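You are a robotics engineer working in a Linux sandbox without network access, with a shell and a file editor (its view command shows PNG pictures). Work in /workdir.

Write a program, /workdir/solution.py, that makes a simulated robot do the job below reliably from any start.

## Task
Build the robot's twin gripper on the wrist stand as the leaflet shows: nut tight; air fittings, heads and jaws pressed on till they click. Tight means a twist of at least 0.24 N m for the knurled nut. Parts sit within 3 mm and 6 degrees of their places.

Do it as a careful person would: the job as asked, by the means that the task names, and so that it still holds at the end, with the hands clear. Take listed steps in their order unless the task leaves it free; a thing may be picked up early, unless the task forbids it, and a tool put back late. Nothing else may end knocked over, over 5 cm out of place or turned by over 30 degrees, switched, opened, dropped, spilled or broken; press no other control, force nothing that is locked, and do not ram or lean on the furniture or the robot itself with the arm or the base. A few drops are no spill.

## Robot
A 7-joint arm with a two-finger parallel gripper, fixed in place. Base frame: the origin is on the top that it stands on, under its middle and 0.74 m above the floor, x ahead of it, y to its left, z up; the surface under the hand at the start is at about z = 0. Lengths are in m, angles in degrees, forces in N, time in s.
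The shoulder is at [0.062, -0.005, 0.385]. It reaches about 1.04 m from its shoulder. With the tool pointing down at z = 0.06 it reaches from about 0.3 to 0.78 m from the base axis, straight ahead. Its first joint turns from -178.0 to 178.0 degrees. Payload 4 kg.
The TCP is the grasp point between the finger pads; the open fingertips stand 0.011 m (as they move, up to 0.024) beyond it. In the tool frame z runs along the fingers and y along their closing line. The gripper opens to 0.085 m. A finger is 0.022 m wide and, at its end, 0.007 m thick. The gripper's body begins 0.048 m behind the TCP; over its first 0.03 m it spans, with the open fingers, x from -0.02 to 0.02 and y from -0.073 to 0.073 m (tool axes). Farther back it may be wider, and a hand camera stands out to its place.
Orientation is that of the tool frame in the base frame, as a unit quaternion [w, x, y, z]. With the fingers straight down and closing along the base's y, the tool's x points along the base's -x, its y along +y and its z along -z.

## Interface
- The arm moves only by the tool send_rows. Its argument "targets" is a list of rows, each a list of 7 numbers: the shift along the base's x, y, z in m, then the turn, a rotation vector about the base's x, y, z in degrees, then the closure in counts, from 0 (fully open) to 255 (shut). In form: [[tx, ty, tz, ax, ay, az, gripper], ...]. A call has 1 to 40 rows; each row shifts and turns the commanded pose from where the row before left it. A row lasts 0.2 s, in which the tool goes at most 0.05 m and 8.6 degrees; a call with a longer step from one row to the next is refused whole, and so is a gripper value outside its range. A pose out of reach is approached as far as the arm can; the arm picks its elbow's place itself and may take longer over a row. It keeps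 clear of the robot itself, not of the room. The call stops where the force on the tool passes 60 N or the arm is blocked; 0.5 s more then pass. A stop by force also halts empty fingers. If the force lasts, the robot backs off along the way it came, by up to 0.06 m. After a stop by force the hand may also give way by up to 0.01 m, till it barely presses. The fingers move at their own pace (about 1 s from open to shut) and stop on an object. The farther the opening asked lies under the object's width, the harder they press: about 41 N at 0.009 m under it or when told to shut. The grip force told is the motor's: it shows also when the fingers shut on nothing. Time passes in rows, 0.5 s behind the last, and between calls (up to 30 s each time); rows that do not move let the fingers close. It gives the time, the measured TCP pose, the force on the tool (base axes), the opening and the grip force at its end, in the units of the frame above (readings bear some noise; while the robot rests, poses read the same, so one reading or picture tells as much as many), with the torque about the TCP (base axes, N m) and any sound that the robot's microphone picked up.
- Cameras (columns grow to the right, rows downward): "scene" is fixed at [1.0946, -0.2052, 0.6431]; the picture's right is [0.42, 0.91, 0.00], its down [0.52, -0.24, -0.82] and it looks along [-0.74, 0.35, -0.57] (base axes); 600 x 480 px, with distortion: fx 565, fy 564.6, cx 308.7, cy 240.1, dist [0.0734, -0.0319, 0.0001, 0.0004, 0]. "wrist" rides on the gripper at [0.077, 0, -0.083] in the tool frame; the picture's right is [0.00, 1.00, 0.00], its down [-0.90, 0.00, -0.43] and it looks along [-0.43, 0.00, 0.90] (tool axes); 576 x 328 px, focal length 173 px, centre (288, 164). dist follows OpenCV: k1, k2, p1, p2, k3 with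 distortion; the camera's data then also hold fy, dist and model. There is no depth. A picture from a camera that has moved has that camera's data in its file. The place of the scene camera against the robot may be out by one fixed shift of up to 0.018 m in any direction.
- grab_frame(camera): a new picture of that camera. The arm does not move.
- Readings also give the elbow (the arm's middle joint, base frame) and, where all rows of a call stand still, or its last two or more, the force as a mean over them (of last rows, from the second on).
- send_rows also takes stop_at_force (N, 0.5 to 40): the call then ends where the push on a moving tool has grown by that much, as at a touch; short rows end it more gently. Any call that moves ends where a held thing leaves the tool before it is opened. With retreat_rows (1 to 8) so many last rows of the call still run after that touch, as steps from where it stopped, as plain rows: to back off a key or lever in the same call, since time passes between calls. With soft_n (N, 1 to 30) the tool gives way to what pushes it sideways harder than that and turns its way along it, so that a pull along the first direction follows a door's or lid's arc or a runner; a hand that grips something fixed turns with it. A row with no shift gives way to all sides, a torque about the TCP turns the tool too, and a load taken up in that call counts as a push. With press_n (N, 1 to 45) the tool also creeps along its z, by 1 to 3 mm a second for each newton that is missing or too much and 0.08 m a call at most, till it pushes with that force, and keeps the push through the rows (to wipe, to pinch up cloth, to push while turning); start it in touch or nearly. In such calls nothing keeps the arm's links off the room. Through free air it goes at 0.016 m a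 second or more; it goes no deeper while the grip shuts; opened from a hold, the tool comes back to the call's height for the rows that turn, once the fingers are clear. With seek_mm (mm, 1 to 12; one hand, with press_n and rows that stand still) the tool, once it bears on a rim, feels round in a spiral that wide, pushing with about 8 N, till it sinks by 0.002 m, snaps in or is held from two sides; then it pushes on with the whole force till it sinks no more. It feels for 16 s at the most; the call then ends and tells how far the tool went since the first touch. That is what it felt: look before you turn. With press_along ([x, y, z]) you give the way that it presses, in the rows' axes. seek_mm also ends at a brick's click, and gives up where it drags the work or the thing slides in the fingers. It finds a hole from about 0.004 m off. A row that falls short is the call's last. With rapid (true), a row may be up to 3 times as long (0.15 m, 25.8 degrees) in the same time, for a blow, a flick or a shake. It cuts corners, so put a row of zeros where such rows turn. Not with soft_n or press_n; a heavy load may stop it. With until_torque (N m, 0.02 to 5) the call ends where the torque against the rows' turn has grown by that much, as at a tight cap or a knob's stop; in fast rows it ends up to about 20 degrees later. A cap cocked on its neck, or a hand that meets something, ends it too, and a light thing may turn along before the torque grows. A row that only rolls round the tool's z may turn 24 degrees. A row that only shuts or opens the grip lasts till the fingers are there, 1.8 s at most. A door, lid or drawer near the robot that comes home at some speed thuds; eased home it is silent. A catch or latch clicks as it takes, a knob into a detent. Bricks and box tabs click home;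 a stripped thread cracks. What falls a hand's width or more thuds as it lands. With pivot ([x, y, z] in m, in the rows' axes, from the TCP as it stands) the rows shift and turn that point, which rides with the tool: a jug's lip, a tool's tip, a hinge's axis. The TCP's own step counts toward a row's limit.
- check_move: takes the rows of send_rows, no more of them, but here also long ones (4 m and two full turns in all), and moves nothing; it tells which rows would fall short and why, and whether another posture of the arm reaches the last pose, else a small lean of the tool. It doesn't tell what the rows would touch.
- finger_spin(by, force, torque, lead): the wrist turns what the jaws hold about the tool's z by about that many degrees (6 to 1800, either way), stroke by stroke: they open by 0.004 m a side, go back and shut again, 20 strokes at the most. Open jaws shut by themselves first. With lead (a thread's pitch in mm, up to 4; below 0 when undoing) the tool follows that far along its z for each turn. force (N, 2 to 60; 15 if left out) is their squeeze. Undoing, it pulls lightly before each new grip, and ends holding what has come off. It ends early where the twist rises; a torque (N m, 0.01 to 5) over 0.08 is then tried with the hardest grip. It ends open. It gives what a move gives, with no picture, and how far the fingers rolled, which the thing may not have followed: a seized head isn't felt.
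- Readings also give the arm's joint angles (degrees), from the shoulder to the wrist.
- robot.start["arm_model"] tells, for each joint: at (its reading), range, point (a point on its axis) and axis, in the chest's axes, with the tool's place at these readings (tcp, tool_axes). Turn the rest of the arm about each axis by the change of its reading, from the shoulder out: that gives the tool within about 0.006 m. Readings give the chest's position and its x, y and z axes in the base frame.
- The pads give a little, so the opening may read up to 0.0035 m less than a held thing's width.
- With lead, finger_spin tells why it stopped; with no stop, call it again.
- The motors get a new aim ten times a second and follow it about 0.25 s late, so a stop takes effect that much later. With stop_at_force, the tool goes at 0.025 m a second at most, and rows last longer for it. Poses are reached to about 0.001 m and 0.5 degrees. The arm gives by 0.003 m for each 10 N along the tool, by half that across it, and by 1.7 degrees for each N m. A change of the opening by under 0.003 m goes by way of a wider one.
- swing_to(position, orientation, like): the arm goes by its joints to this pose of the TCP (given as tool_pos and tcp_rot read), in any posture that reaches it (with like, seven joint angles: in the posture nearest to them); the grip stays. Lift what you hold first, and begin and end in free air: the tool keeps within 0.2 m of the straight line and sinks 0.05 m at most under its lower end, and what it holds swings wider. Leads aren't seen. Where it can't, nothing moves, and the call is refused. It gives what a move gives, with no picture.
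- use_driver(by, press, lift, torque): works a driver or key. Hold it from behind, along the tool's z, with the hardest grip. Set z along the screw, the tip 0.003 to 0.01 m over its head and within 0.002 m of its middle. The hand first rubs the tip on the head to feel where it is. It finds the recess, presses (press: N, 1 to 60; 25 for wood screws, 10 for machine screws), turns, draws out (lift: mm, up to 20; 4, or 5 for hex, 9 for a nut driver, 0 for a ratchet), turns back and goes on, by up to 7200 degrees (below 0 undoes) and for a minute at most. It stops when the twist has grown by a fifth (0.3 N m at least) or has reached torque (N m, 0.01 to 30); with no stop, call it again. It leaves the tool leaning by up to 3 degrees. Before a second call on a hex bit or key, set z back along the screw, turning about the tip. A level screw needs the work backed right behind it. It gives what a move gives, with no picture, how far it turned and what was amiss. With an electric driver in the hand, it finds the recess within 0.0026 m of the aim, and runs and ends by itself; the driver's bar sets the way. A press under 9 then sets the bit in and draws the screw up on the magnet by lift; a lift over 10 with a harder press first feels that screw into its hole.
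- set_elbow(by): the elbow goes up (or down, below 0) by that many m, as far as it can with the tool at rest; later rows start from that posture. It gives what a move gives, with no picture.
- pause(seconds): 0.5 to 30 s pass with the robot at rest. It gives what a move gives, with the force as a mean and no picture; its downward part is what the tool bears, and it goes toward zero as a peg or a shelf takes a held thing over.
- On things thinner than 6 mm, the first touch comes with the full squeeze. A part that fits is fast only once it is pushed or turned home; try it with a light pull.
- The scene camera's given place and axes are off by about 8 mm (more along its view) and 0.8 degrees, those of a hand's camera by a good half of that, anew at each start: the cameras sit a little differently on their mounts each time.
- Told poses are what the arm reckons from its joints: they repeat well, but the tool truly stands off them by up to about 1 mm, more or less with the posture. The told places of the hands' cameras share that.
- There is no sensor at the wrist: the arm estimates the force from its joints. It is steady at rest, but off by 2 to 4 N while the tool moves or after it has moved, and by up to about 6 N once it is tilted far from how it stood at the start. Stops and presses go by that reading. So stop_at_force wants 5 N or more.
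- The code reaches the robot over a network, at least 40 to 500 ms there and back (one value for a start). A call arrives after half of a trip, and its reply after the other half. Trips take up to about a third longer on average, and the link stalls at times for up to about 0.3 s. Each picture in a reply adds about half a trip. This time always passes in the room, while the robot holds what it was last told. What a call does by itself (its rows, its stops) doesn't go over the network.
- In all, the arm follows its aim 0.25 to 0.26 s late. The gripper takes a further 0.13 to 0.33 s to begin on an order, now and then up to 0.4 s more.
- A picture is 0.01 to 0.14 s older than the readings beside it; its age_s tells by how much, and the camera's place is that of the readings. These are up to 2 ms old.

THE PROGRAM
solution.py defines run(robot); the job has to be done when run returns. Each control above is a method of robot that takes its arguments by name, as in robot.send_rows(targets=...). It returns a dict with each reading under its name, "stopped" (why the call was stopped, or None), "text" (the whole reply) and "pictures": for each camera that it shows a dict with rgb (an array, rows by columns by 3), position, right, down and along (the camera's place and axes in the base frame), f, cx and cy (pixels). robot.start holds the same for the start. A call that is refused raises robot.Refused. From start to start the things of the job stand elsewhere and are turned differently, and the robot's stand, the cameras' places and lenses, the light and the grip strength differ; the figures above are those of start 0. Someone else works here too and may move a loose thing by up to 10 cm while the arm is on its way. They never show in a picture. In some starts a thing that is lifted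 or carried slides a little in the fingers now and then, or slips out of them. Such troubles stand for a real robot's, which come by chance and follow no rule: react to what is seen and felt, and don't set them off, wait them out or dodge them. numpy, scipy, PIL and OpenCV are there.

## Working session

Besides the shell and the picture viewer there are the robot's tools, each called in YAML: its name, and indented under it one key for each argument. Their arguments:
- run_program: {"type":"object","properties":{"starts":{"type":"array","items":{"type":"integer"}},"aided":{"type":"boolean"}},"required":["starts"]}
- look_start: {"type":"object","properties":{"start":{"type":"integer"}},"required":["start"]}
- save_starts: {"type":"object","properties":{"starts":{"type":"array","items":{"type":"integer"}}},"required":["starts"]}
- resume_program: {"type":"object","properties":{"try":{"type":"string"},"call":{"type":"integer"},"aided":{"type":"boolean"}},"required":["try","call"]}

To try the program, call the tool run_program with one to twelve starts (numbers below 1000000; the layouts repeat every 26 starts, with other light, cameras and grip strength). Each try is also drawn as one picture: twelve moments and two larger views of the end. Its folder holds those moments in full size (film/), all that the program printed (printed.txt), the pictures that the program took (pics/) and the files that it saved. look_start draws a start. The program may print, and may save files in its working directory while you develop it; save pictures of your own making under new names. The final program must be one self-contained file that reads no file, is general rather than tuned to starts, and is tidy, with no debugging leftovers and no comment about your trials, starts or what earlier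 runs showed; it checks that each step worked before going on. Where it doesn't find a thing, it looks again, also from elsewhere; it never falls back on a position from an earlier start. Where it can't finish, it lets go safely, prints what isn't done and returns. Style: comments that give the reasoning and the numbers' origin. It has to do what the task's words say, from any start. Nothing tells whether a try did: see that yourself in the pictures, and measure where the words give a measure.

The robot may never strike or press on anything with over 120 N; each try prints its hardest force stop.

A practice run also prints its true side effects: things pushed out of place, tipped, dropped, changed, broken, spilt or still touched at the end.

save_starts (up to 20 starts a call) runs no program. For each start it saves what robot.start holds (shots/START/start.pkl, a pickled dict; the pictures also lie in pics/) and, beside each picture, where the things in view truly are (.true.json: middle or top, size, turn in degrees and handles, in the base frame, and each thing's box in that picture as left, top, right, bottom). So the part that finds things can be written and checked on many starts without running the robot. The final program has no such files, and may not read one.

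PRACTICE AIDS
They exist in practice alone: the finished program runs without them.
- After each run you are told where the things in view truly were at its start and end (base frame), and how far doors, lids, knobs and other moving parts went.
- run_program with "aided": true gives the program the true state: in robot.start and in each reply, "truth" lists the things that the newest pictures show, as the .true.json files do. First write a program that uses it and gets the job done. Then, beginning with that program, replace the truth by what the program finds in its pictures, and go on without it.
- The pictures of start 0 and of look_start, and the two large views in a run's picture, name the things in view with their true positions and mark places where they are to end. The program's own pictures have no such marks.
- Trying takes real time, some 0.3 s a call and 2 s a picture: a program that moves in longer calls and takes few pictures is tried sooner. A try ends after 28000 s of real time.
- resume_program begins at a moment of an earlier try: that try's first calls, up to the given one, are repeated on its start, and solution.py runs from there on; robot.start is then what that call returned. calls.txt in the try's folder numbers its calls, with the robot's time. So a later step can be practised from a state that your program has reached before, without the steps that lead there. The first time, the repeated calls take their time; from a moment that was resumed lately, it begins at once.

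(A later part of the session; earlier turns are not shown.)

```bash
cd /workdir; cat src/30_vision.py src/35_things.py src/40_arm.py
```

```text
# ---------------------------------------------------------------- pictures

# The hand camera as the task gives it; it is tilted by 25.5 degrees toward the fingers.
CAMERA_MOUNT = shift(0.077, 0, -0.084) @ turn("y", -25.5) @ turn("z", 90)


class Camera:
    """Where the hand camera sits on the tool; calibrated anew at each start."""

    def __init__(self):
        self.mount = CAMERA_MOUNT


class View:
    """A picture of the hand camera, with the tool's pose and opening at that moment."""

    def __init__(self, picture, camera, tool, opening):
        self.camera, self.tool, self.opening = camera, tool, opening
        self.focal = picture["f"]
        self.centre = np.array([picture["cx"], picture["cy"]]) - 0.5   # as an array index
        self.size = np.array(picture["rgb"].shape[1::-1])
        self.image = cv2.GaussianBlur(picture["rgb"].astype(np.float32), (0, 0), 0.6)
        self.colours, self.brightness, self.bare = colour_bins(self.image)

    @property
    def pose(self):
        return self.tool @ self.camera.mount

    def imagined_at(self, tool):
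        """The same view from another tool pose, to tell what would be in sight there."""
        view = copy.copy(self)
        view.tool = tool
        return view

    def pixels(self, points):
        """Where points in the camera's frame show; those behind it land far outside."""
        return self.focal * points[..., :2] / np.maximum(points[..., 2:], 1e-4) + self.centre

    def cover(self, solid, pose):
        """The rows and columns that each piece of a solid covers."""
        to_camera = inverse(self.pose) @ pose
        for hull in solid.hulls:
            corners = moved(to_camera, hull.points)
            if corners[:, 2].min() < 0.01:
                # Cut off what is behind the camera, along lines between the corners.
                steps = np.linspace(0, 1, 12)[:, None, None, None]
                corners = (corners + steps * (corners[:, None] - corners)).reshape(-1, 3)
                corners = corners[corners[:, 2] > 0.01]
            pixels = np.rint(self.pixels(corners)).astype(np.int32)
            low = np.maximum(pixels.min(0, initial=9999), 0)
            size = np.minimum(pixels.max(0, initial=-1) + 1, self.size) - low
            mask = np.zeros(np.maximum(size[::-1], 0), np.uint8)
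            if mask.size:
                cv2.fillConvexPoly(mask, cv2.convexHull(np.int32(pixels - low)), 1)
            yield rows + low[1], columns + low[0]

    def paint(self, mask, solid, pose, value):
        for where in self.cover(solid, pose):
            mask[where] = value

    def render(self, labels, depth, shape, pose):
        """Draws a shape where it is nearest. A label is a piece's number * 32 + a colour row."""
        to_camera, number = inverse(self.pose) @ pose, labels.max() // 32
        for planes, material, (rows, columns) in zip(np.split(shape.planes, shape.first[1:]),
                                                     shape.made_of, self.cover(shape, pose)):
            number += 1
            turned = planes @ inverse(to_camera)
            front = turned[:, 3] > 0
            if len(rows) and front.any():
                rays = np.column_stack([columns, rows, rows]) - np.append(self.centre, 0)
                rays[:, 2] = self.focal
                # A ray enters a convex piece where it has crossed the last face that fronts it.
                entries = turned[front, 3] / np.maximum(rays @ -turned[front, :3].T, 1e-6)
                upward = (planes[front, :3] @ pose[2, :3] > 0.45)[entries.argmax(1)]
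                distance = entries.max(1) * self.focal
                nearest = distance < depth[rows, columns]
                where = rows[nearest], columns[nearest]
                labels[where] = number * 32 + 2 * material + upward[nearest]
                depth[where] = distance[nearest]

    @cached_property
    def busy(self):
        """Pixels near a change in brightness that is steeper than a shadow's (12% a pixel)."""
        slopes = np.gradient(np.log(self.image.mean(2) + 6))
        return cv2.dilate(np.uint8(np.hypot(*slopes) > 0.12), np.ones((3, 3))) > 0

    def find_edges(self, pixels, normals, reach):
        """The offset along each normal to the best edge within reach, and its contrast."""
        offsets = np.arange(-reach - 1, reach + 1.01, 0.25)
        lines = pixels[:, None] + offsets[:, None] * normals[:, None]
        sideways = normals[:, None, ::-1] * [-0.7, 0.7]
        profiles = sum(cv2.remap(self.image, (lines + k * sideways).astype(np.float32), None,
                                 cv2.INTER_CUBIC) for k in (-1, 0, 1)) / 3
        slope = norm(profiles[:, 4:] - profiles[:, :-4], axis=2) / self.brightness
        before, here, after = slope[:, :-2], slope[:, 1:-1], slope[:, 2:]
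        offsets = offsets[3:-3]
        merit = here * ((here > before) & (here >= after)) * np.exp(-(offsets / reach) ** 2)
        best = np.arange(len(pixels)), merit.argmax(1)
        bend = np.minimum(before[best] - 2 * here[best] + after[best], -1e-9)
        offset = offsets[best[1]] + 0.125 * (before[best] - after[best]) / bend
        contrast = here[best] * (merit[best] > 0)
        return offset * (contrast > 0), contrast


class Evidence:
    """A view, set against what it would show if there were nothing but the known things."""

    def __init__(self, view, table, things):
        self.view = view
        labels = np.zeros(view.colours.shape, np.uint16)
        self.depth = np.full(labels.shape, np.inf, np.float32)
        view.paint(labels, table, np.eye(4), 32 + TABLE_ROW)
        # The leaflet shows all the parts' colours, so like the robot it tells nothing (label 0).
        for thing in things:
            if thing.kind in (LEAFLET, MOUNT):
                view.paint(labels, thing.kind.shape, thing.pose, 0)
            else:
                view.render(labels, self.depth, thing.kind.shape, thing.pose)
        view.paint(labels, hand(view.opening, whole=False), view.tool, 0)
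        square = np.ones((5, 5))
        self.telling = ((cv2.erode(labels, square) == cv2.dilate(labels, square))
                        & (labels > 0) & (view.colours > 0))
        # Steel on steel has no colour of its own, but it breaks up a face that should be plain.
        self.rival = (BEHIND_PART[labels % 32, view.colours]
                      * ~(view.busy & (labels % 2 == 1)) + ODD_COLOUR)
        self.foreign = self.telling & (self.rival < 2 * ODD_COLOUR)

    def locate(self, points):
        """Row and column of points in the base frame, and whether these pixels tell of them."""
        points = moved(np.float32(inverse(self.view.pose)), points)
        pixels = np.rint(self.view.pixels(points)).astype(int)
        kept = np.clip(pixels, 2, self.view.size - 3)
        where = kept[..., 1], kept[..., 0]
        return where, ((pixels == kept).all(-1) & self.telling[where]
                       & (points[..., 2] < self.depth[where] + 3 * MM))


@dataclass
class Sighting:
    """A shape in a view. `place` turns the unknowns into its pose in the camera's frame."""
    view: View
    shape: Shape
    place: callable
    others: list        # (solid, pose in the base frame) of all that may hide it

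    def edge_points(self, unknowns):
        """Indices of the shape's edge points that should show in the picture."""
        place = self.place(unknowns)
        shown = self.shape.outline(inverse(place)[:3, 3])
        points = moved(place, self.shape.edges[shown])
        pixels = self.view.pixels(points)
        free = ((pixels > 4) & (pixels < self.view.size - 5)).all(1)
        fingers = hand(self.view.opening, whole=False), self.view.tool
        sight = place[:3, :3] @ self.shape.middle + place[:3, 3]
        for solid, pose in self.others + [fingers]:
            back = inverse(pose) @ self.view.pose
            middle = moved(inverse(back), solid.middle)
            nearest = np.clip(middle @ sight / (sight @ sight), 0, 1) * sight
            if free.any() and norm(middle - nearest) < solid.radius + self.shape.radius:
                free[free] = ~solid.hides(moved(back, points[free]), back[:3, 3])
        return shown[free]


def fit_edges(sightings, spread, reaches):
    """Finds the unknowns that lay the shapes' edges on those in the pictures.

    The unknowns start at 0 and are expected within `spread`. Each round looks for edges
    within the next of `reaches` (pixels). Returns the unknowns and the share of the
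    shapes' edges that the pictures bear out.
    """
    spread = np.array(spread, float)
    scaled, borne_out = np.zeros(len(spread)), 0.0
    for reach in reaches:
        slopes, misses, shares, contrasts = [], [], [], []
        for sighting in sightings:
            unknowns, view, shape = scaled * spread, sighting.view, sighting.shape
            shown = sighting.edge_points(unknowns)
            if len(shown) == 0:
                continue
            points, place = shape.edges[shown], sighting.place(unknowns)
            pixels = view.pixels(moved(place, points))
            runs = view.pixels(moved(place, points + shape.runs[shown])) - pixels
            lengths = norm(runs, axis=1) + 1e-9
            normals = runs[:, ::-1] * [-1, 1] / lengths[:, None]
            miss, contrast = view.find_edges(pixels, normals, reach)
            # Points nearer than 2 pixels tell the same; grain alone gives a contrast of 0.03.
            share = np.minimum(lengths / 2, 1)
            shares.append(share)
            contrasts.append(contrast)
            misses.append(miss)
            slopes.append(np.column_stack([
                ((view.pixels(moved(sighting.place(unknowns + step), points)) - pixels)
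                 * normals).sum(1) * 100 for step in np.diag(spread / 100)]))
        if not misses:
            return scaled * spread, 0.0
        slope, miss, share, contrast = map(np.concatenate, (slopes, misses, shares, contrasts))
        weight = share * np.clip((contrast - 0.035) / 0.1, 0, 1)
        change, noise = np.zeros(len(spread)), max(reach / 4, 0.4)
        for _ in range(6):
            # Cauchy weights: shadows and chamfers give edges that aren't in the shapes.
            trust = weight / (noise ** 2 + (miss - slope @ change) ** 2) / 4
            change = np.linalg.solve((slope.T * trust) @ slope + np.eye(len(spread)),
                                     (slope.T * trust) @ miss - scaled)
        scaled = scaled + change
        met = (contrast > 0.05) & (np.abs(miss - slope @ change) < 0.8)
        borne_out = share[met].sum() / share.sum()
    return scaled * spread, borne_out


def match_colours(shape, poses, evidence, count):
    """How well the shape's colours agree with the evidence, for each of the poses.

    `count` points of the surface are tried. Returns three sums over pixels: the agreement
    (-1 to 1 for each), the area that could be judged, and the area that faces the cameras.
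    """
    chosen = np.linspace(0, len(shape.skin) - 1, count).astype(int)
    patch = shape.step ** 2 * len(shape.skin) / count
    axes = np.float32(poses[:, :3, :3].transpose(0, 2, 1))
    points = np.float32(shape.skin[chosen] @ axes + poses[:, None, :3, 3])
    normals = np.float32(shape.normals[chosen]) @ axes
    rows = 2 * shape.materials[chosen] + (normals[..., 2] > 0.45)
    sums = np.zeros((3, len(poses)))
    for one in evidence:
        rays = np.float32(one.view.pose[:3, 3]) - points
        area = (np.maximum(np.einsum("pnk,pnk->pn", rays, normals), 0)
                * np.einsum("pnk,pnk->pn", rays, rays) ** -1.5 * patch * one.view.focal ** 2)
        where, seen = one.locate(points)
        own, rival = ON_PART[rows, one.view.colours[where]], one.rival[where]
        agreement = seen * (own - rival) / (own + rival)
        # In front of a thing of a like colour, a pixel can't be judged.
        judged = np.where(np.isinf(one.depth[where]), seen, np.abs(agreement))
        sums += [(area * factor).sum(1) for factor in (agreement, judged, 1)]
    return sums


def spill_over(shape, pose, evidence):
    """The share of the pixels around the shape that are foreign: high if it's part of more."""
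    around = []
    for one in evidence:
        mask = np.zeros(one.telling.shape, np.uint8)
        one.view.paint(mask, shape, pose, 1)
        ring = cv2.dilate(mask, np.ones((11, 11))) > cv2.dilate(mask, np.ones((5, 5)))
        around.append(one.foreign[ring & one.telling])
    around = np.concatenate(around)
    return around.sum() / (len(around) + 1)


# ------------------------------------------------------------------ things

@dataclass(eq=False)
class Grip:
    """A way to hold a part. In the grip's own frame the pads close along y, on the z axis."""
    frame: np.ndarray       # in the part's frame
    width: float            # in mm, like the heights
    low: float              # the stretch of the axis that the pads can bear on
    high: float
    cost: float = 0         # how much worse than the best way it holds
    free_below: float = -99     # the fingers stay above this height, where the part is wider


def end_grips(length, reach, rolls=(0,)):
    """Grips by the two ends. They can't stand a fallen part up, but get it out of a corner."""
    return tuple(Grip(shift(z=length / 2 * MM) @ turn("z", roll) @ turn("x", side),
                      length, -reach, reach) for side in (90, -90) for roll in rolls)


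@dataclass(eq=False)
class Kind:
    name: str
    shape: Shape
    period: int                 # it looks the same after this turn; 15 stands for round
    grips: tuple = ()
    falls: tuple = ()           # (axis, degrees) of the other ways it can come to lie
    reversible: bool = False    # whether it is the same upside down
    clicks: bool = False
    sunk: float = 0             # mm: how much of it the fingers must leave free at its seat
    lead_in: float = 0          # mm: how far above its seat it first meets the assembly

    def lying(self, attitude):
        """Its pose when turned so and touching the table, with its middle over 0."""
        x, y, _ = moved(attitude, self.shape.middle)
        return shift(-x, -y, -moved(attitude, self.shape.corners)[:, 2].min()) @ attitude

    def rests(self):
        """The ways it can rest on the table, upright first."""
        return [self.lying(turn(axis, degrees)) for axis, degrees in (("x", 0),) + self.falls]

    def attitudes(self):
        """All the ways it can be tipped, some 20 degrees apart."""
        result = []
        for tilt in range(0, 91 if self.reversible else 181, 18):
            count = np.ceil(np.sin(np.radians(tilt)) * self.period / 22.5 + 0.01)
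            result += [self.lying(turn("y", tilt) @ turn("z", roll))
                       for roll in np.arange(count) * self.period / count]
        return result

    @property
    def end_for_end(self):
        return shift(z=2 * self.shape.middle[2]) @ turn("y", 180)

    def lies_flat(self, pose):
        return np.abs(pose[2, :3]).max() > 0.9999 and moved(pose, self.shape.corners)[:, 2].min() < MM

    def rolled_level(self, pose):
        """For a round kind, the same pose with its y level."""
        return pose @ turn("z", bearing(pose[2]) * (self.period == 15))

    def mistakable(self, pose):
        """A pose, and others that differ from it in their edges more than in their colours."""
        result = [pose]
        if self.period == 180 and self.shape.radius < 0.03:
            result += [pose @ turn("z", degrees) for degrees in (45, 90, 135)
                       if abs(pose[2, 2]) > 0.9]
        if abs(pose[2, 2]) < 0.9 and not self.reversible:
            result.append(pose @ self.end_for_end)
        return result

    def twins(self, reversed_too=False):
        """The motions that map it onto itself."""
        turns = [turn("z", degrees) for degrees in range(0, 360, self.period)]
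        if reversed_too and self.reversible:
            turns += [self.end_for_end @ one for one in turns]
        return turns


@dataclass(eq=False)
class Thing:
    kind: Kind
    pose: np.ndarray = None     # None while it isn't known
    base: Kind = None           # what it goes onto
    seat: np.ndarray = None     # where it belongs, in the stand's frame
    seated: bool = False
    last_seen: np.ndarray = None
    tries: list = field(default_factory=list)       # tool poses from which a grasp failed

    @property
    def middle(self):
        return moved(self.pose, self.kind.shape.middle)


SIDE, END, OVER = ("y", 90), ("x", 90), ("y", 180)
ALONG_X, ALONG_Y = turn("z", -90), np.eye(4)        # the closing line, in the part's frame
LEAFLET = Kind("leaflet", leaflet_shape(), 360)
STAND = Kind("wrist stand", stand_shape(), 180)
HOLDER = Kind("dowel holder", holder_shape(), 180)
MOUNT = Kind("robot's mount", mount_shape(), 360)
THICK_DOWEL, THIN_DOWEL = (
    Kind(name, dowel_shape(width / 2), 15,
         (Grip(ALONG_Y, width, 1.5, 30.5), end_grips(32, width / 2 - 1)[0]), (SIDE,),
         reversible=True, sunk=13, lead_in=13)
    for name, width in (("thick dowel", 16), ("thin dowel", 12)))
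BAR = Kind("carrier bar", bar_shape(), 360,
           tuple(Grip(shift(offset * MM) @ turn("z", side), 44, 0, 12, abs(offset) / 15)
                 for side in (0, 180) for offset in (0, 20, -20, 40, -40, 70, -70, 105, -105)),
           (("x", 180),), lead_in=36)
WASHER = Kind("thick washer", washer_shape(), 15, (Grip(ALONG_Y, 30, 0, 10), end_grips(10, 14)[0]),
              (SIDE,), reversible=True, lead_in=24)
NUT = Kind("knurled nut", nut_shape(), 15, (Grip(ALONG_Y, 35.5, 9, 22), *end_grips(22, 10)),
           (SIDE, OVER), sunk=6, lead_in=5)
# The fingers close on a fitting's cap or on its hexagon, which is 15 to 18 mm across.
FITTING = Kind("air fitting", fitting_shape(), 15,
               (Grip(ALONG_Y, 16.5, 22, 37), *end_grips(37, 3)), (SIDE, OVER),
               clicks=True, sunk=11, lead_in=10)
BLUE_HEAD, ORANGE_HEAD = (
    Kind(colour + " gripper head", head_shape(colour), 180,
         (Grip(ALONG_X, 42, 4, 31), Grip(ALONG_Y, 64.3, 45, 54, cost=8, free_below=45.5)),
         (SIDE, END, OVER), clicks=True, sunk=16, lead_in=9)
    for colour in ("blue", "orange"))
BLACK_JAW, WHITE_JAW = (
    Kind(colour + " vee jaw", jaw_shape(colour), 180,
         (Grip(ALONG_X, 28, 12, 43), Grip(ALONG_Y, 18, 2, 16, cost=1),
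          *(Grip(shift(x * MM), 18, 2, 43, cost=3) for x in (-12, 12)), *end_grips(44, 8, (0, 90))),
         (END, SIDE, OVER), clicks=True, lead_in=11)
    for colour in ("black", "white"))

# The leaflet's steps: each part, what it goes onto, and its seat in the stand's frame (mm, from
# the shapes and from where the parts come to rest). The nut's is where it meets the thread.
STEPS = [(kind, base, shift(x * MM, y * MM, z * MM)) for kind, base, x, y, z in (
    (THICK_DOWEL, STAND, -31, 0, 47), (THIN_DOWEL, STAND, 31, 0, 47), (BAR, STAND, 0, 0, 60),
    (WASHER, BAR, 0, 0, 72), (NUT, BAR, 0, 0, 91),
    (FITTING, BAR, -113, 0, 62), (FITTING, BAR, 113, 0, 62),
    (BLUE_HEAD, BAR, -69, 0, 72), (ORANGE_HEAD, BAR, 69, 0, 72),
    (BLACK_JAW, BLUE_HEAD, -69, -28, 116), (BLACK_JAW, BLUE_HEAD, -69, 28, 116),
    (WHITE_JAW, ORANGE_HEAD, 69, -28, 116), (WHITE_JAW, ORANGE_HEAD, 69, 28, 116))]
NUT_TRAVEL = 0.009      # six turns of its thread take it down onto the washer
NUT_PITCH = 1.5         # mm
NUT_TORQUE = 0.3        # N m: a quarter over what the task asks


# --------------------------------------------------------------------- arm

# The arm's lengths, read off its arm_model: shoulder to elbow, elbow to wrist, wrist to TCP.
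SHOULDER = np.array([0.06, 0.0, 0.385])
UPPER_ARM, FOREARM, WRIST_TO_TCP = 0.4208, 0.3143, 0.3095
FULL_OPENING = 0.085
OPENING_PER_COUNT = 0.000337        # measured; close to the same all along the stroke
POINTING_DOWN = turn("x", 180)


def stance_of(pose):
    """A tool pose in terms that suit the arm, so that paths straight in them are easy for it.

    They are the wrist's bearing and distance from the shoulder's axis, the TCP's height,
    the tool's lean (two parts of a rotation vector) and its spin. At spin 0 the hand
    camera faces away from the robot; the last joint ends at a spin of about 175.
    """
    wrist = pose[:3, 3] - WRIST_TO_TCP * pose[:3, 2] - SHOULDER
    local = turn("z", -bearing(wrist)) @ pose
    hinge = np.array([local[1, 2], -local[0, 2], 0])
    lean = hinge / max(norm(hinge), 1e-9) * angle_of(-local[2, 2])
    spin = bearing((twist((0, 0, 0), -lean) @ local)[:, 0])
    return np.array([bearing(wrist), norm(wrist[:2]), pose[2, 3], lean[0], lean[1], spin])


def pose_of(stance):
    heading, distance, height, lean_x, lean_y, spin = stance
    pose = (turn("z", heading) @ twist((distance, 0, 0), (lean_x, lean_y, 0))
            @ turn("z", spin) @ POINTING_DOWN)
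    pose[:2, 3] += SHOULDER[:2] + WRIST_TO_TCP * pose[:2, 2]
    pose[2, 3] = height
    return pose


def elbow_and_wrist(pose, strict=True):
    """Where they are with the elbow straight up; if strict, None near a joint's end."""
    wrist = pose[:3, 3] - WRIST_TO_TCP * pose[:3, 2]
    span = norm(wrist - SHOULDER)
    # These spans bend the elbow by 140 and 15 degrees; its range is 2 to 145.
    if strict and not 0.271 < span < 0.729:
        return None
    out = (wrist - SHOULDER) / span
    up = np.array([0, 0, 1]) - out[2] * out
    along = (UPPER_ARM ** 2 - FOREARM ** 2 + span ** 2) / (2 * span)
    elbow = SHOULDER + along * out + abs(UPPER_ARM ** 2 - along ** 2) ** 0.5 * up / norm(up)
    # The wrist bends by 117 degrees at most.
    if strict and angle_of((wrist - elbow) @ pose[:3, 2] / FOREARM) > 110:
        return None
    return elbow, wrist


def paced(poses, stride, swing):
    """Poses along the given ones, a row apart, that start and end gently.

    A row covers at most `stride` m and `swing` degrees.
    """
    steps = [step_between(a, b) for a, b in zip(poses, poses[1:])]
    marks = np.cumsum([0] + [max(norm(s) / stride, norm(r) / swing, 1e-6) for s, r in steps])
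    count = max(1, int(marks[-1]))
    while True:
        pace = np.minimum(np.minimum(np.arange(1, count + 1), np.arange(count, 0, -1)) / 3, 1)
        if pace.sum() >= marks[-1]:
            break
        count += 1
    result = []
    for mark in np.cumsum(pace) / pace.sum() * marks[-1]:
        i = min(np.searchsorted(marks, mark) - 1, len(steps) - 1)
        part = (mark - marks[i]) / (marks[i + 1] - marks[i])
        result.append(nudged(poses[i], steps[i][0] * part, steps[i][1] * part))
    return result


class Arm:
    """The robot's controls, in terms of tool poses."""

    def __init__(self, robot):
        self.robot = robot
        self.closure = 0
        self.sounds = ""
        self.note(robot.start)
        self.aim = self.pose        # the commanded pose, which the rows shift

    def note(self, reply):
        w, x, y, z = reply["tcp_rot"]
        self.pose = shift(*reply["tool_pos"])
        self.pose[:3, :3] = Rotation.from_quat([x, y, z, w]).as_matrix()
        self.opening = reply["width"]
        self.joints = reply["joint angles"]
        self.elbow = np.array(reply["elbow"])
        self.force = np.array(reply["wrist_force"])
        self.sounds += str(reply.get("heard") or "")
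        self.text = reply["text"]
        return reply["stopped"]

    def follow(self, poses, **guard):
        """Goes through the poses, one a row. Returns why it stopped early, or None."""
        for first in range(0, len(poses), 40):
            path = [self.aim] + poses[first:first + 40]
            rows = [[*map(float, np.concatenate(step_between(a, b))), self.closure]
                    for a, b in zip(path, path[1:])]
            stopped = self.note(self.robot.send_rows(targets=rows, **guard))
            if stopped and "row's line" in self.text:
                line = paced(path, 0.2 * MM, 0.2)
                self.aim = min(line, key=lambda pose: norm((pose - self.pose)[:3, 3]))
            else:
                self.aim = self.pose if stopped else path[-1]
            if stopped:
                return stopped
        return None

    def move(self, poses, stride, swing=4, **guard):
        """Goes along the poses at `stride` m and `swing` degrees a row."""
        return self.follow(paced([self.aim] + poses, stride, swing), **guard)

    def set_opening(self, opening):
        self.closure = int(np.clip(round((FULL_OPENING - opening) / OPENING_PER_COUNT), 0, 255))
        return self.follow([self.aim])

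    def trust_readings(self):
        """In free air the tool is where it was sent, give or take 0.6 mm and a slow drift."""
        offset, rotation = step_between(self.aim, self.pose)
        share = 1 if norm(offset) > 3 * MM or norm(rotation) > 1.5 else 0.3
        self.aim = nudged(self.aim, offset * share, rotation * share)

    def mend_posture(self):
        """Turning the tool swings the elbow out, or winds up the wrist where that is straight.

        The plans count on the elbow being up and on the fifth joint being near 0.
        """
        elbow, wrist = elbow_and_wrist(self.pose, strict=False)
        for _ in range(3):
            # With the wrist straight, raising the elbow would wind it up all the more.
            if norm(self.elbow - elbow) > (0.05 if abs(self.joints[5]) > 20 else 0.1):
                self.note(self.robot.set_elbow(by=0.3))
        heading, _, _, lean_x, lean_y, spin = self.stance(self.pose)
        if abs(self.joints[4]) > 60 + abs(lean_x):
            pitch = angle_of((elbow - SHOULDER)[2] / UPPER_ARM)
            bend = angle_of((elbow - SHOULDER) @ (wrist - elbow) / UPPER_ARM / FOREARM)
            like = heading, pitch, 0, bend, 0, 180 - pitch - bend + lean_y, spin
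            quaternion = np.roll(Rotation.from_matrix(self.pose[:3, :3]).as_quat(), 1)
            with contextlib.suppress(self.robot.Refused):
                self.note(self.robot.swing_to(position=self.pose[:3, 3].tolist(),
                                              orientation=quaternion.tolist(),
                                              like=[*map(float, like)]))
                self.aim = self.pose

    def stance(self, pose):
        """The stance of a pose near the present one, with the spin wound as it is now."""
        stance = stance_of(pose)
        now = stance_of(self.pose)[5]
        # Past a half turn, the last joint's side tells which way it is wound.
        if abs(now) > 150 and now * self.joints[6] < 0:
            now -= 360 * np.sign(now)
        stance[5] = now + wrapped(stance[5] - now)
        return stance
```

```bash
cd /workdir; cat src/50_world.py src/60_room.py
```

```text
# ------------------------------------------------------------------- world

MAP_RANGE = 1.3         # maps of the table go this far from the robot


def inside(polygon, points):
    """How far the points lie inside a convex outline, given by its sides' equations."""
    return -(points[..., :2] @ polygon[:, :2].T + polygon[:, 2]).max(-1)


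def table_points(bare, focal, centre, pose):
    """Where the bare table of a picture lies, as far out as the arm can get."""
    solid = cv2.erode(bare.astype(np.uint8), np.ones((9, 9), np.uint8))
    rows, columns = np.nonzero(solid[::4, ::4])
    rays = np.column_stack([(4 * np.column_stack([columns, rows]) - centre) / focal,
                            np.ones(len(rows))]) @ pose[:3, :3].T
    rays = rays[rays[:, 2] < -0.3 * norm(rays, axis=1)]
    points = (pose[:3, 3] - rays * pose[2, 3] / rays[:, 2:])[:, :2]
    return points[norm(points, axis=1) < MAP_RANGE]


def table_grid(table, step):
    """Points of the table's top within the arm's reach, a step apart."""
    marks = np.arange(-1.1, 1.1, step)
    points = np.stack(np.meshgrid(marks, marks, [0.0]), -1).reshape(-1, 3)
    points = points[norm(points[:, :2] - SHOULDER[:2], axis=1) < 1.04]
    return points[inside(table, points) > 0]


def grid_cells(points, size):
    """Row and column of points in a map of the table with cells of this size."""
    index = np.clip(np.rint((points[..., :2] + MAP_RANGE) / size), 0, 2 * MAP_RANGE / size - 1)
    return tuple(np.moveaxis(index.astype(int), -1, 0))


def ground_map(things, ceiling):
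    """How high these things stand, in cells of 2 mm, without what begins above a ceiling."""
    heights = np.zeros((round(MAP_RANGE / MM),) * 2, np.float32)
    pieces = [moved(thing.pose, hull.points) for thing in things for hull in thing.kind.shape.hulls]
    for corners in sorted(pieces, key=lambda corners: corners[:, 2].max()):
        if corners[:, 2].min() < ceiling:
            outline = np.int32(np.column_stack(grid_cells(corners, 2 * MM)[::-1]))
            cv2.fillConvexPoly(heights, cv2.convexHull(outline), corners[:, 2].max())
    return heights


def strangers(evidence, points):
    """Those of the points just above which the pictures show something not yet known."""
    found = np.zeros(len(points), bool)
    # Of a dowel only the top differs from the table, so two heights are tried.
    for height in (0.010, 0.031):
        raised, votes, total = points + [0, 0, height], 0, 1e-9
        for one in evidence:
            where, seen = one.locate(raised)
            weight = seen / ((raised - one.view.pose[:3, 3]) ** 2).sum(1) ** 2
            votes, total = votes + weight * one.foreign[where], total + weight
        found |= votes / total > 0.55
    return points[found]


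def guesses(kind, attitudes, seeds, evidence, ground=None, samples=60):
    """Poses of a kind over the seeds, one for each place, in the order that its colours suit.

    It is tried at any yaw in each of the attitudes: on the table, or else let down onto a
    map of the ground, and then free to tip as well. At first only a few samples of its
    surface are compared.
    """
    shape, free = kind.shape, float(ground is not None)
    sizes = np.sort(np.ptp(shape.corners, axis=0))
    step = np.clip(sizes[1] / 4, 0.003, 0.025)
    swing = np.clip(np.degrees(step / sizes[2]) * 3, 18 * free, 30)
    seeds = seeds[np.unique(np.rint(seeds[:, :2] / step), axis=0, return_index=True)[1]]

    def ranked(poses, count, keep):
        scores = np.concatenate([match_colours(shape, batch, evidence, count)[0]
                                 for batch in np.array_split(poses, len(poses) // 2000 + 1)])
        return poses[np.argsort(-scores)[:np.clip((scores > 5).sum(), 1, keep)]]

    def spread(attitude):
        period = kind.period if abs(attitude[2, 2]) > 0.99 else 360
        for yaw in np.arange(0, period, swing):
            poses = np.tile(turn("z", yaw) @ attitude, (len(seeds), 1, 1))
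            poses[:, :2, 3] += seeds[:, :2]
            if free:
                points = moved(turn("z", yaw) @ attitude, shape.skin[::len(shape.skin) // 100])
                under = ground[grid_cells(points + seeds[:, None], 2 * MM)]
                poses[:, 2, 3] += np.maximum((under - points[:, 2]).max(1), 0)
            yield poses

    poses = np.vstack([ranked(np.vstack(list(spread(attitude))), samples, 2000 // len(attitudes))
                       for attitude in attitudes])
    poses = ranked(poses, 3 * samples, 2000)
    random = np.random.default_rng(0)
    while len(poses):
        # Each guess is bettered by trying small motions at random, on a shrinking scale.
        best = poses[0]
        for scale in (1, 0.7, 0.5, 0.3, 0.2, 0.1):
            motions = random.normal(0, scale, (50, 6)) * [1, 1, free, free, free, 1]
            middle = moved(best, shape.middle)
            trials = [twist(middle + motion[:3] * step, motion[3:] * swing) @ shift(*-middle) @ best
                      for motion in motions]
            best = ranked(np.array([best] + trials), 5 * samples, 1)[0]
        yield best
        apart = norm(((poses - poses[0]) @ np.append(shape.middle, 1))[:, :3], axis=1)
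        unlike = np.abs(poses[:, :3, 2] @ poses[0, :3, 2]) < 0.8
        poses = poses[(apart > max(shape.radius, 0.03)) | (unlike & bool(free))]


class World:
    """What is known of the table and the things on it, and the pictures it rests on."""

    def __init__(self):
        self.camera = Camera()
        self.views = []
        self.table_corners, self.table = np.zeros((0, 2)), None
        self.wall = None
        self.leaflet, self.stand, self.holder = Thing(LEAFLET), Thing(STAND), Thing(HOLDER)
        self.parts = [Thing(kind, None, base, seat) for kind, base, seat in STEPS]
        self.mount = Thing(MOUNT, np.eye(4))
        self.things = [self.mount, self.leaflet, self.stand, self.holder, *self.parts]

    def imagined(self):
        """A copy in which things can be moved about."""
        world = copy.copy(self)
        world.things = [copy.copy(thing) for thing in self.things]
        world.parts = world.things[-len(self.parts):]
        return world

    def known(self, *but):
        return [thing for thing in self.things if thing.pose is not None and thing not in but]

    def missing(self):
        return [thing for thing in self.things if thing.pose is None]

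    def forget(self, thing):
        """The thing isn't where it was, and the pictures so far would mislead."""
        thing.last_seen, thing.pose, thing.seated = thing.middle, None, False
        self.views = []

    def widen_table(self, points):
        points = np.vstack([self.table_corners, points])
        if len(points) > 3:
            hull = ConvexHull(points)
            self.table_corners, self.table = points[hull.vertices], hull.equations

    def add_view(self, view):
        """Takes a view in; a loose thing that it shows to be gone is forgotten."""
        self.widen_table(table_points(view.bare, view.focal, view.centre, view.pose))

        def contradicts(evidence):
            agreement, judged, facing = match_colours(thing.kind.shape, thing.pose[None],
                                                      [evidence], 200)[:, 0]
            return judged > max(60, facing / 2) and agreement < 0

        # The first test is quick, but takes no account of what may hide the thing.
        rough = self.evidence(view, *self.things)
        for thing in (self.holder, *self.parts):
            if (thing.pose is not None and not thing.seated and contradicts(rough)
                    and contradicts(self.evidence(view, thing))):
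                self.forget(thing)
        self.views = self.views[-23:] + [view]

    def evidence(self, view, *but):
        return Evidence(view, Solid([prism(self.table_corners / MM, -1, 0)]), self.known(*but))

    def sightings(self, thing, views, place):
        """The thing in these views, for fit_edges; `place` turns unknowns into its pose."""
        others = [(other.kind.shape, other.pose) for other in self.known(thing)]
        return [Sighting(view, thing.kind.shape,
                         lambda x, back=inverse(view.pose): back @ place(x), others)
                for view in views]

    def refit(self, thing, pose, views, reaches, doubt=0.004, free=False):
        """The pose moved to fit the edges, and the share that fits. Unless free, it stays level."""
        middle = moved(pose, thing.kind.shape.middle)
        swing = np.degrees(doubt / thing.kind.shape.radius)
        spread = np.repeat([doubt, swing], 3)
        axes = np.eye(6) if free else np.eye(6)[[0, 1, 5]]

        def place(x):
            return twist(middle + x @ axes[:, :3], x @ axes[:, 3:]) @ shift(*-middle) @ pose

        unknowns, share = fit_edges(self.sightings(thing, views, place), axes @ spread, reaches)
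        return place(unknowns), share

    def recognise(self, things, fallen=False):
        """Looks for these things on the table in the pictures at hand, upright unless fallen."""
        seeds, found = table_grid(self.table, 0.003), {}
        while wanted := {thing.kind: thing for thing in things[::-1] if thing.pose is None}:
            evidence = [self.evidence(view) for view in self.views[-9:]]
            seeds = strangers(evidence, seeds)
            if not len(seeds):
                return
            # Guesses are kept from round to round, but all are made anew before giving up.
            if not any(score > 0 for score, _ in found.values()):
                found = {}
            for kind in wanted.keys() - found.keys():
                poses = [pose for rest in kind.rests()[:None if fallen else 1]
                         for pose in itertools.islice(guesses(kind, [rest], seeds, evidence), 3)]
                poses = [other for pose in poses for other in kind.mistakable(pose)]
                found[kind] = self.best_of(wanted[kind], poses, evidence)
            # What explains the most pixels goes first: a small shape can hide in a big thing.
            best = wanted[max(found, key=lambda kind: found[kind][0])]
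            score, pose = found.pop(best.kind)
            if score <= 0:
                return
            best.pose = pose
            found = {kind: (score, pose) for kind, (score, pose) in found.items()
                     if norm(moved(pose, kind.shape.middle) - best.middle)
                     > kind.shape.radius + best.kind.shape.radius + 0.02}

    def recognise_tumbled(self, part, place):
        """Looks around a place for a part that may have fallen onto or against other things."""
        kind = part.kind
        self.recognise([part] + self.missing(), fallen=True)
        flat, part.pose = part.pose, None
        views = sorted(self.views, key=lambda view: norm(view.pose[:3, 3] - place))[:4]
        evidence = [self.evidence(view) for view in views]
        poses = [nudged(self.stand.pose @ part.seat, UP * height * MM)
                 for height in range(0, kind.lead_in + 1, 5)]
        things = self.known(self.mount, self.leaflet)
        # It may lie beneath the stand's disc and the bar, which begin 42 mm up, or on top.
        for ceiling, lowest in ((0.04, 0), (1, 0.04)):
            ground = ground_map(things, ceiling)
            away = cv2.distanceTransform(np.uint8(ground <= lowest), cv2.DIST_L2, 3) * 2 * MM
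            seeds = table_grid(self.table, 0.003)
            cells = grid_cells(seeds, 2 * MM)
            seeds[:, 2] = ground[cells]
            seeds = strangers(evidence, seeds[(away[cells] < kind.shape.radius)
                                              & (norm((seeds - place)[:, :2], axis=1) < 0.2)])
            if len(seeds):
                poses += [other for pose in itertools.islice(
                    guesses(kind, kind.attitudes(), seeds, evidence, ground), 6)
                          for other in kind.mistakable(pose)]
        score, pose = self.best_of(part, poses, evidence, free=True)
        # A pose that is free to tip always fits a little better.
        if flat is not None and self.best_of(part, [flat], evidence)[0] >= 0.85 * score:
            part.pose = flat
        elif score > 0:
            part.pose = kind.rolled_level(pose)

    def oddest_place(self, but):
        """Where the most is seen that isn't accounted for, away from these places; or None."""
        points = strangers([self.evidence(view) for view in self.views],
                           table_grid(self.table, 0.005))
        points = points[cdist(points, np.reshape(but, (-1, 3)) * [1, 1, 0]).min(1, initial=1) > 0.08]
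        return points[(cdist(points, points) < 0.015).sum(1).argmax()] if len(points) else None

    def best_of(self, thing, poses, evidence, free=False):
        """Fits guesses to the edges. Returns the best one's score, 0 if none holds, and pose."""
        return max((self.judge(thing, pose, evidence, free) for pose in poses),
                   key=lambda verdict: verdict[0])

    def judge(self, thing, pose, evidence, free):
        shape = thing.kind.shape
        sums = np.array([match_colours(shape, pose[None], [one], 300)[:, 0] for one in evidence])
        if sums[:, 0].sum() < max(0.1 * sums[:, 1].sum(), 5):
            return 0, pose
        best = [evidence[i] for i in np.argsort(-sums[:, 1])[:4 if free else 2] if sums[i, 1] > 0]
        pose, share = self.refit(thing, pose, [one.view for one in best],
                                 (6, 4, 3, 2, 1.5) if free else (4, 2.5, 1.5), free=free)
        agreement, judged, _ = match_colours(shape, pose[None], evidence, 600)[:, 0]
        in_sight = (sums[:, 1] / sums[:, 2]).max()
        spill = spill_over(shape, pose, best)
        DEBUG(thing, pose, agreement, judged, share, in_sight, spill, self.overlap(thing, pose))
        # Right guesses meet over 0.7 of their edges and wrong ones about half. The two biggest
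        # things are found before the camera is calibrated, when it is a few pixels off.
        if thing in (self.leaflet, self.stand):
            good = agreement > max(0.5 * judged, 2500) and share > 0.15 and spill < 0.4
        else:
            good = (agreement > max(0.25 * judged, 15) and share - spill / 2 > 0.6
                    and in_sight > 0.25 and self.overlap(thing, pose) < 3 * MM)
        return agreement * share * good, pose

    def overlap(self, thing, pose):
        """How deep a thing would be in the table or in others; over its seat it has room."""
        shape = thing.kind.shape
        points = moved(pose, shape.skin[::3])
        if thing.seat is not None and norm((pose - self.stand.pose @ thing.seat)[:2, 3]) < 0.005:
            return 0
        return -min([points[:, 2].min()]
                    + [other.kind.shape.gaps(moved(inverse(other.pose), points)).min()
                       for other in self.known(thing, self.mount, self.leaflet)
                       if norm(other.middle - points[0]) < other.kind.shape.radius + 2 * shape.radius])

    def confirm(self, part, view):
        """Fits a part anew in a close view; failing that, looks for it all over the view."""
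        if part.pose is not None:
            # One view tells where a part is on the table, but not how it leans on something.
            free = not part.kind.lies_flat(part.pose)
            views = self.views[-4:] if free else [view]
            rough = self.refit(part, part.pose, views, (7, 4), free=free)[0]
            score, pose = self.best_of(part, [part.pose, rough],
                                       [self.evidence(one, part) for one in views], free)
            if score > 0:
                part.pose = pose
                return
            self.forget(part)
            self.views = [view]
        self.recognise([part])

    def calibrate(self, views, reaches):
        """Fits the camera's place on the tool, and the stand's on the table, to its edges."""
        mount, pose = self.camera.mount, self.stand.pose

        def results(x):
            return mount @ twist(x[:3], x[3:6]), pose @ shift(x[6], x[7]) @ turn("z", x[8])

        def place(x, view):
            new_mount, new_pose = results(x)
            return inverse(view.tool @ new_mount) @ new_pose

        sightings = [Sighting(view, STAND.shape, partial(place, view=view), []) for view in views]
        # The task gives the camera's error as a good half of 8 mm and 0.8 degrees.
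        unknowns, share = fit_edges(sightings, [0.005] * 3 + [0.5] * 3 + [0.008, 0.008, 2], reaches)
        self.camera.mount, self.stand.pose = results(unknowns)
        return share

    def refit_best(self, thing, motions, views, reaches, doubt=0.004):
        """Refits a thing from several poses, and keeps the one that the edges bear out best."""
        thing.pose = max((self.refit(thing, thing.pose @ motion, views, reaches, doubt)
                          for motion in motions), key=lambda fit: fit[1])[0]

    def orient_stand(self, views):
        """Settles the stand's turn: its foot is nearly square, and its two holes nearly alike."""
        self.refit_best(self.stand, [turn("z", degrees) for degrees in range(0, 180, 10)],
                        views, (6, 3, 1.5))
        self.refit_best(self.stand, STAND.twins(), views, (1.5, 1.5))

    def find_leaflet(self):
        """Only its foot shows against the table, so its middle is sought well around that."""
        evidence = [self.evidence(view, self.leaflet) for view in self.views[-9:]]
        seeds = strangers(evidence, table_grid(self.table, 0.02))
        around = np.array(list(itertools.product((-0.08, 0, 0.08), (-0.08, 0, 0.08), (0,))))
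        if len(seeds):
            poses = guesses(LEAFLET, LEAFLET.rests(), (seeds[:, None] + around).reshape(-1, 3),
                            evidence, samples=200)
            poses = [self.refit(self.leaflet, pose, self.views, (12, 8), doubt=0.02)[0]
                     for pose in itertools.islice(poses, 3)]
            score, pose = self.best_of(self.leaflet, poses, evidence)
            if score > 0:
                self.leaflet.pose = pose
                self.place_wall()

    def place_wall(self):
        """The leaflet stands with its back to the wall, a good 20 mm from it."""
        # Its ends look much like the wall, so its colours leave it free to slide along.
        self.refit_best(self.leaflet, [shift(x) for x in np.linspace(-0.15, 0.15, 11)],
                        self.views, (12, 8, 4, 2), doubt=0.02)
        normal = self.leaflet.pose[:3, 1]
        self.wall = np.append(normal, -normal @ moved(self.leaflet.pose, np.array([0, 0.116, 0])))

    def clarity(self, view, points, hidden=True):
        """How likely a view is to give away a part at each of the points.

        The thin dowel is sure to be recognised from 0.3 m, and hardly from 0.6 m.
        """
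        if hidden:
            seen = self.evidence(view).locate(points)[1]
        else:
            # The fingers reach up to about six tenths of the picture's height.
            pixels = view.pixels(moved(inverse(view.pose), points))
            seen = ((pixels > 0) & (pixels < view.size * (1, 0.6))).all(1)
        return seen * np.interp(norm(points - view.pose[:3, 3], axis=1), (0.3, 0.7), (0.9, 0))

    def unexplored(self, things):
        """Points just above the table, and how much a look at each may help to find things."""
        points, interest = table_grid(self.table, 0.02), 0
        for thing in things:
            away = 0 if thing.last_seen is None else norm((points - thing.last_seen)[:, :2], axis=1)
            interest = interest + 0.02 + np.exp(-(away / 0.12) ** 2) * np.ones(len(points))
        # Something that shows but isn't recognised yet is worth a closer look.
        evidence = [self.evidence(view) for view in self.views[-9:]]
        unknown = strangers(evidence, table_grid(self.table, 0.005))
        interest[cdist(points, unknown).min(1, initial=1) < 0.015] *= 4
        points[:, 2] = 0.015
        for view in self.views:
            interest *= 1 - self.clarity(view, points)
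        return points, interest


def DEBUG(*a): pass
# ------------------------------------------------------------------- paths

MARGIN = 0.02           # kept from all things on the way; the arm cuts corners by up to half that
SPIN_LIMIT = 155        # the last joint ends at about 175


@dataclass
class Body:
    """What moves with the tool: the hand at some opening, and perhaps a part in it."""
    opening: float
    load: Shape = None
    load_pose: np.ndarray = None        # in the tool frame

    @property
    def floor(self):
        """How low it travels: over any loose part (55 mm), even one that has been moved."""
        return 0.075 if self.load is None else 0.065

    @cached_property
    def cloud(self):
        points = hand(self.opening).cloud
        if self.load is None:
            return points
        return np.vstack([points, moved(self.load_pose, self.load.cloud[::7])])


class Room:
    """The free space as it is known now: points on all things, and a map of their heights."""
    CELL = 0.005

    def __init__(self, world, *but):
        self.wall = world.wall
        self.points = np.float32(np.vstack([moved(thing.pose, thing.kind.shape.cloud)
                                            for thing in world.known(*but)]))
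        heights = np.zeros((round(2 * MAP_RANGE / self.CELL),) * 2, np.float32)
        np.maximum.at(heights, grid_cells(self.points, self.CELL), self.points[:, 2] + MARGIN)
        size = 2 * round(MARGIN / self.CELL) + 1
        self.heights = cv2.dilate(heights, cv2.getStructuringElement(cv2.MORPH_ELLIPSE,
                                                                     (size, size)))
        # The arm keeps its links clear of its own mount, but it doesn't know of the leaflet.
        card = moved(world.leaflet.pose, LEAFLET.shape.cloud)
        self.tall = card[card[:, 2] > 0.15][::9]

    def from_wall(self, points):
        return -(points @ self.wall[:3] + self.wall[3])

    def lift(self, pose, body):
        """How much higher the tool has to be to pass over everything here."""
        points = moved(pose, body.cloud)
        heights = self.heights[grid_cells(points, self.CELL)]
        return (np.maximum(heights, body.floor) - points[:, 2]).max()

    def gap(self, pose, solid):
        """The least distance from a solid at this pose to any thing, up to MARGIN."""
        points = moved(np.float32(inverse(pose)), self.points)
        low, high = solid.corners.min(0) - MARGIN, solid.corners.max(0) + MARGIN
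        for axis in (1, 0, 2):
            points = points[(points[:, axis] > low[axis]) & (points[:, axis] < high[axis])]
        return min(solid.gaps(points).min(initial=MARGIN),
                   self.from_wall(moved(pose, solid.corners)).min())

    def reaches(self, pose):
        """Whether the arm gets there with its links (46 mm in radius) clear of the room."""
        links = elbow_and_wrist(pose)
        if links is None:
            return False
        elbow, wrist = links
        # The elbow may be out by 0.1 m before it is raised again; behind the robot is its post.
        if (self.from_wall(elbow) < 0.15 or self.from_wall(wrist) < 0.08
                or abs(bearing(wrist - SHOULDER)) > 130):
            return False
        for a, b in ((SHOULDER, elbow), (elbow, wrist)):
            along = np.clip((self.tall - a) @ (b - a) / norm(b - a) ** 2, 0, 1)
            if norm(self.tall - a - along[:, None] * (b - a), axis=1).min() < 0.07:
                return False
        return True

    def way_out(self, pose, body, least=0.002, directions=None):
        """Poses on a straight way from here into the open, and the hand's narrowest gap on it.

        The way is None where the hand would come nearer than `least` to anything, or the
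        part in it nearer than it is at first.
        """
        back = -pose[:3, 2]
        if directions is None:
            directions = [back] if back[2] > 0.99 else [back, UP, back * [1, 1, 0.3]]
        loaded = body.load is not None
        leeway = min(self.gap(pose @ body.load_pose, body.load) - MM, least) if loaded else 0
        for direction in directions:
            way, narrowest = [], MARGIN
            for distance in np.arange(0, 0.35, 0.012):
                way.append(nudged(pose, direction / norm(direction) * distance))
                if not self.reaches(way[-1]):
                    break
                narrowest = min(narrowest, self.gap(way[-1], hand(body.opening)))
                if narrowest < least or (
                        loaded and self.gap(way[-1] @ body.load_pose, body.load) < leeway):
                    break
                if self.lift(way[-1], body) <= 0:
                    return way, narrowest
        return None, 0

    def route(self, start, goal, body):
        """Poses between two stances in the open that arch over all things; None if none do."""
        # How far the hand's outermost points go for a change of 1 in each term of a stance.
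        length = np.abs(goal - start) @ [0.012, 1, 1, 0.005, 0.005, 0.002]
        shares = np.linspace(0, 1, int(length / MARGIN) + 8)
        best = None
        for bow in (0, -0.08, 0.08, -0.16, 0.16):
            stances = start + shares[:, None] * (goal - start)
            stances[:, 1] += bow * np.sin(np.pi * shares)
            lifts = np.array([max(self.lift(pose_of(stance), body), 0) for stance in stances])
            # Once up it stays up till the last thing is passed, and it climbs a step early.
            lifts = np.maximum.reduce([lifts, np.r_[lifts[1:], 0], np.r_[0, lifts[:-1]]])
            needed = stances[:, 2] + lifts
            stances[:, 2] = np.minimum(np.maximum.accumulate(needed),
                                       np.maximum.accumulate(needed[::-1])[::-1])
            poses = [pose_of(stance) for stance in stances]
            cost = lifts.max() + abs(bow) / 2
            if (best is None or cost < best[0]) and all(
                    self.reaches(pose) and self.from_wall(moved(pose, body.cloud)).min() > 0.01
                    for pose in poses[1:-1]):
                best = cost, poses + [pose_of(goal)]
                if cost < 0.12:
                    break

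    def free_spots(self, table, stand):
        """Points of the table in easy reach with room to put a part down, the best first."""
        points = table_grid(table, 0.02)
        reach = norm(points[:, :2] - SHOULDER[:2], axis=1)
        points = points[(reach > 0.34) & (reach < 0.66) & (inside(table, points) > 0.05)]
        room = cv2.distanceTransform(np.uint8(self.heights == 0), cv2.DIST_L2, 5) * self.CELL
        # The finished gripper will stand over the table this far from the stand's middle.
        beyond = np.abs(moved(inverse(stand), points)[:, :2]) - (0.15, 0.07)
        room = np.minimum.reduce([room[grid_cells(points, self.CELL)], inside(table, points),
                                  norm(np.maximum(beyond, 0), axis=1)])
        merit = (np.minimum(room, 0.09) - norm(points - stand[:3, 3], axis=1) / 25
                 - np.maximum(norm(points[:, :2] - SHOULDER[:2], axis=1) - 0.58, 0) / 3)
        spots = []
        for point in points[np.argsort(-merit)]:
            if len(spots) < 4 and all(norm(point - spot) > 0.06 for spot in spots):
                spots.append(point)
        return spots
```

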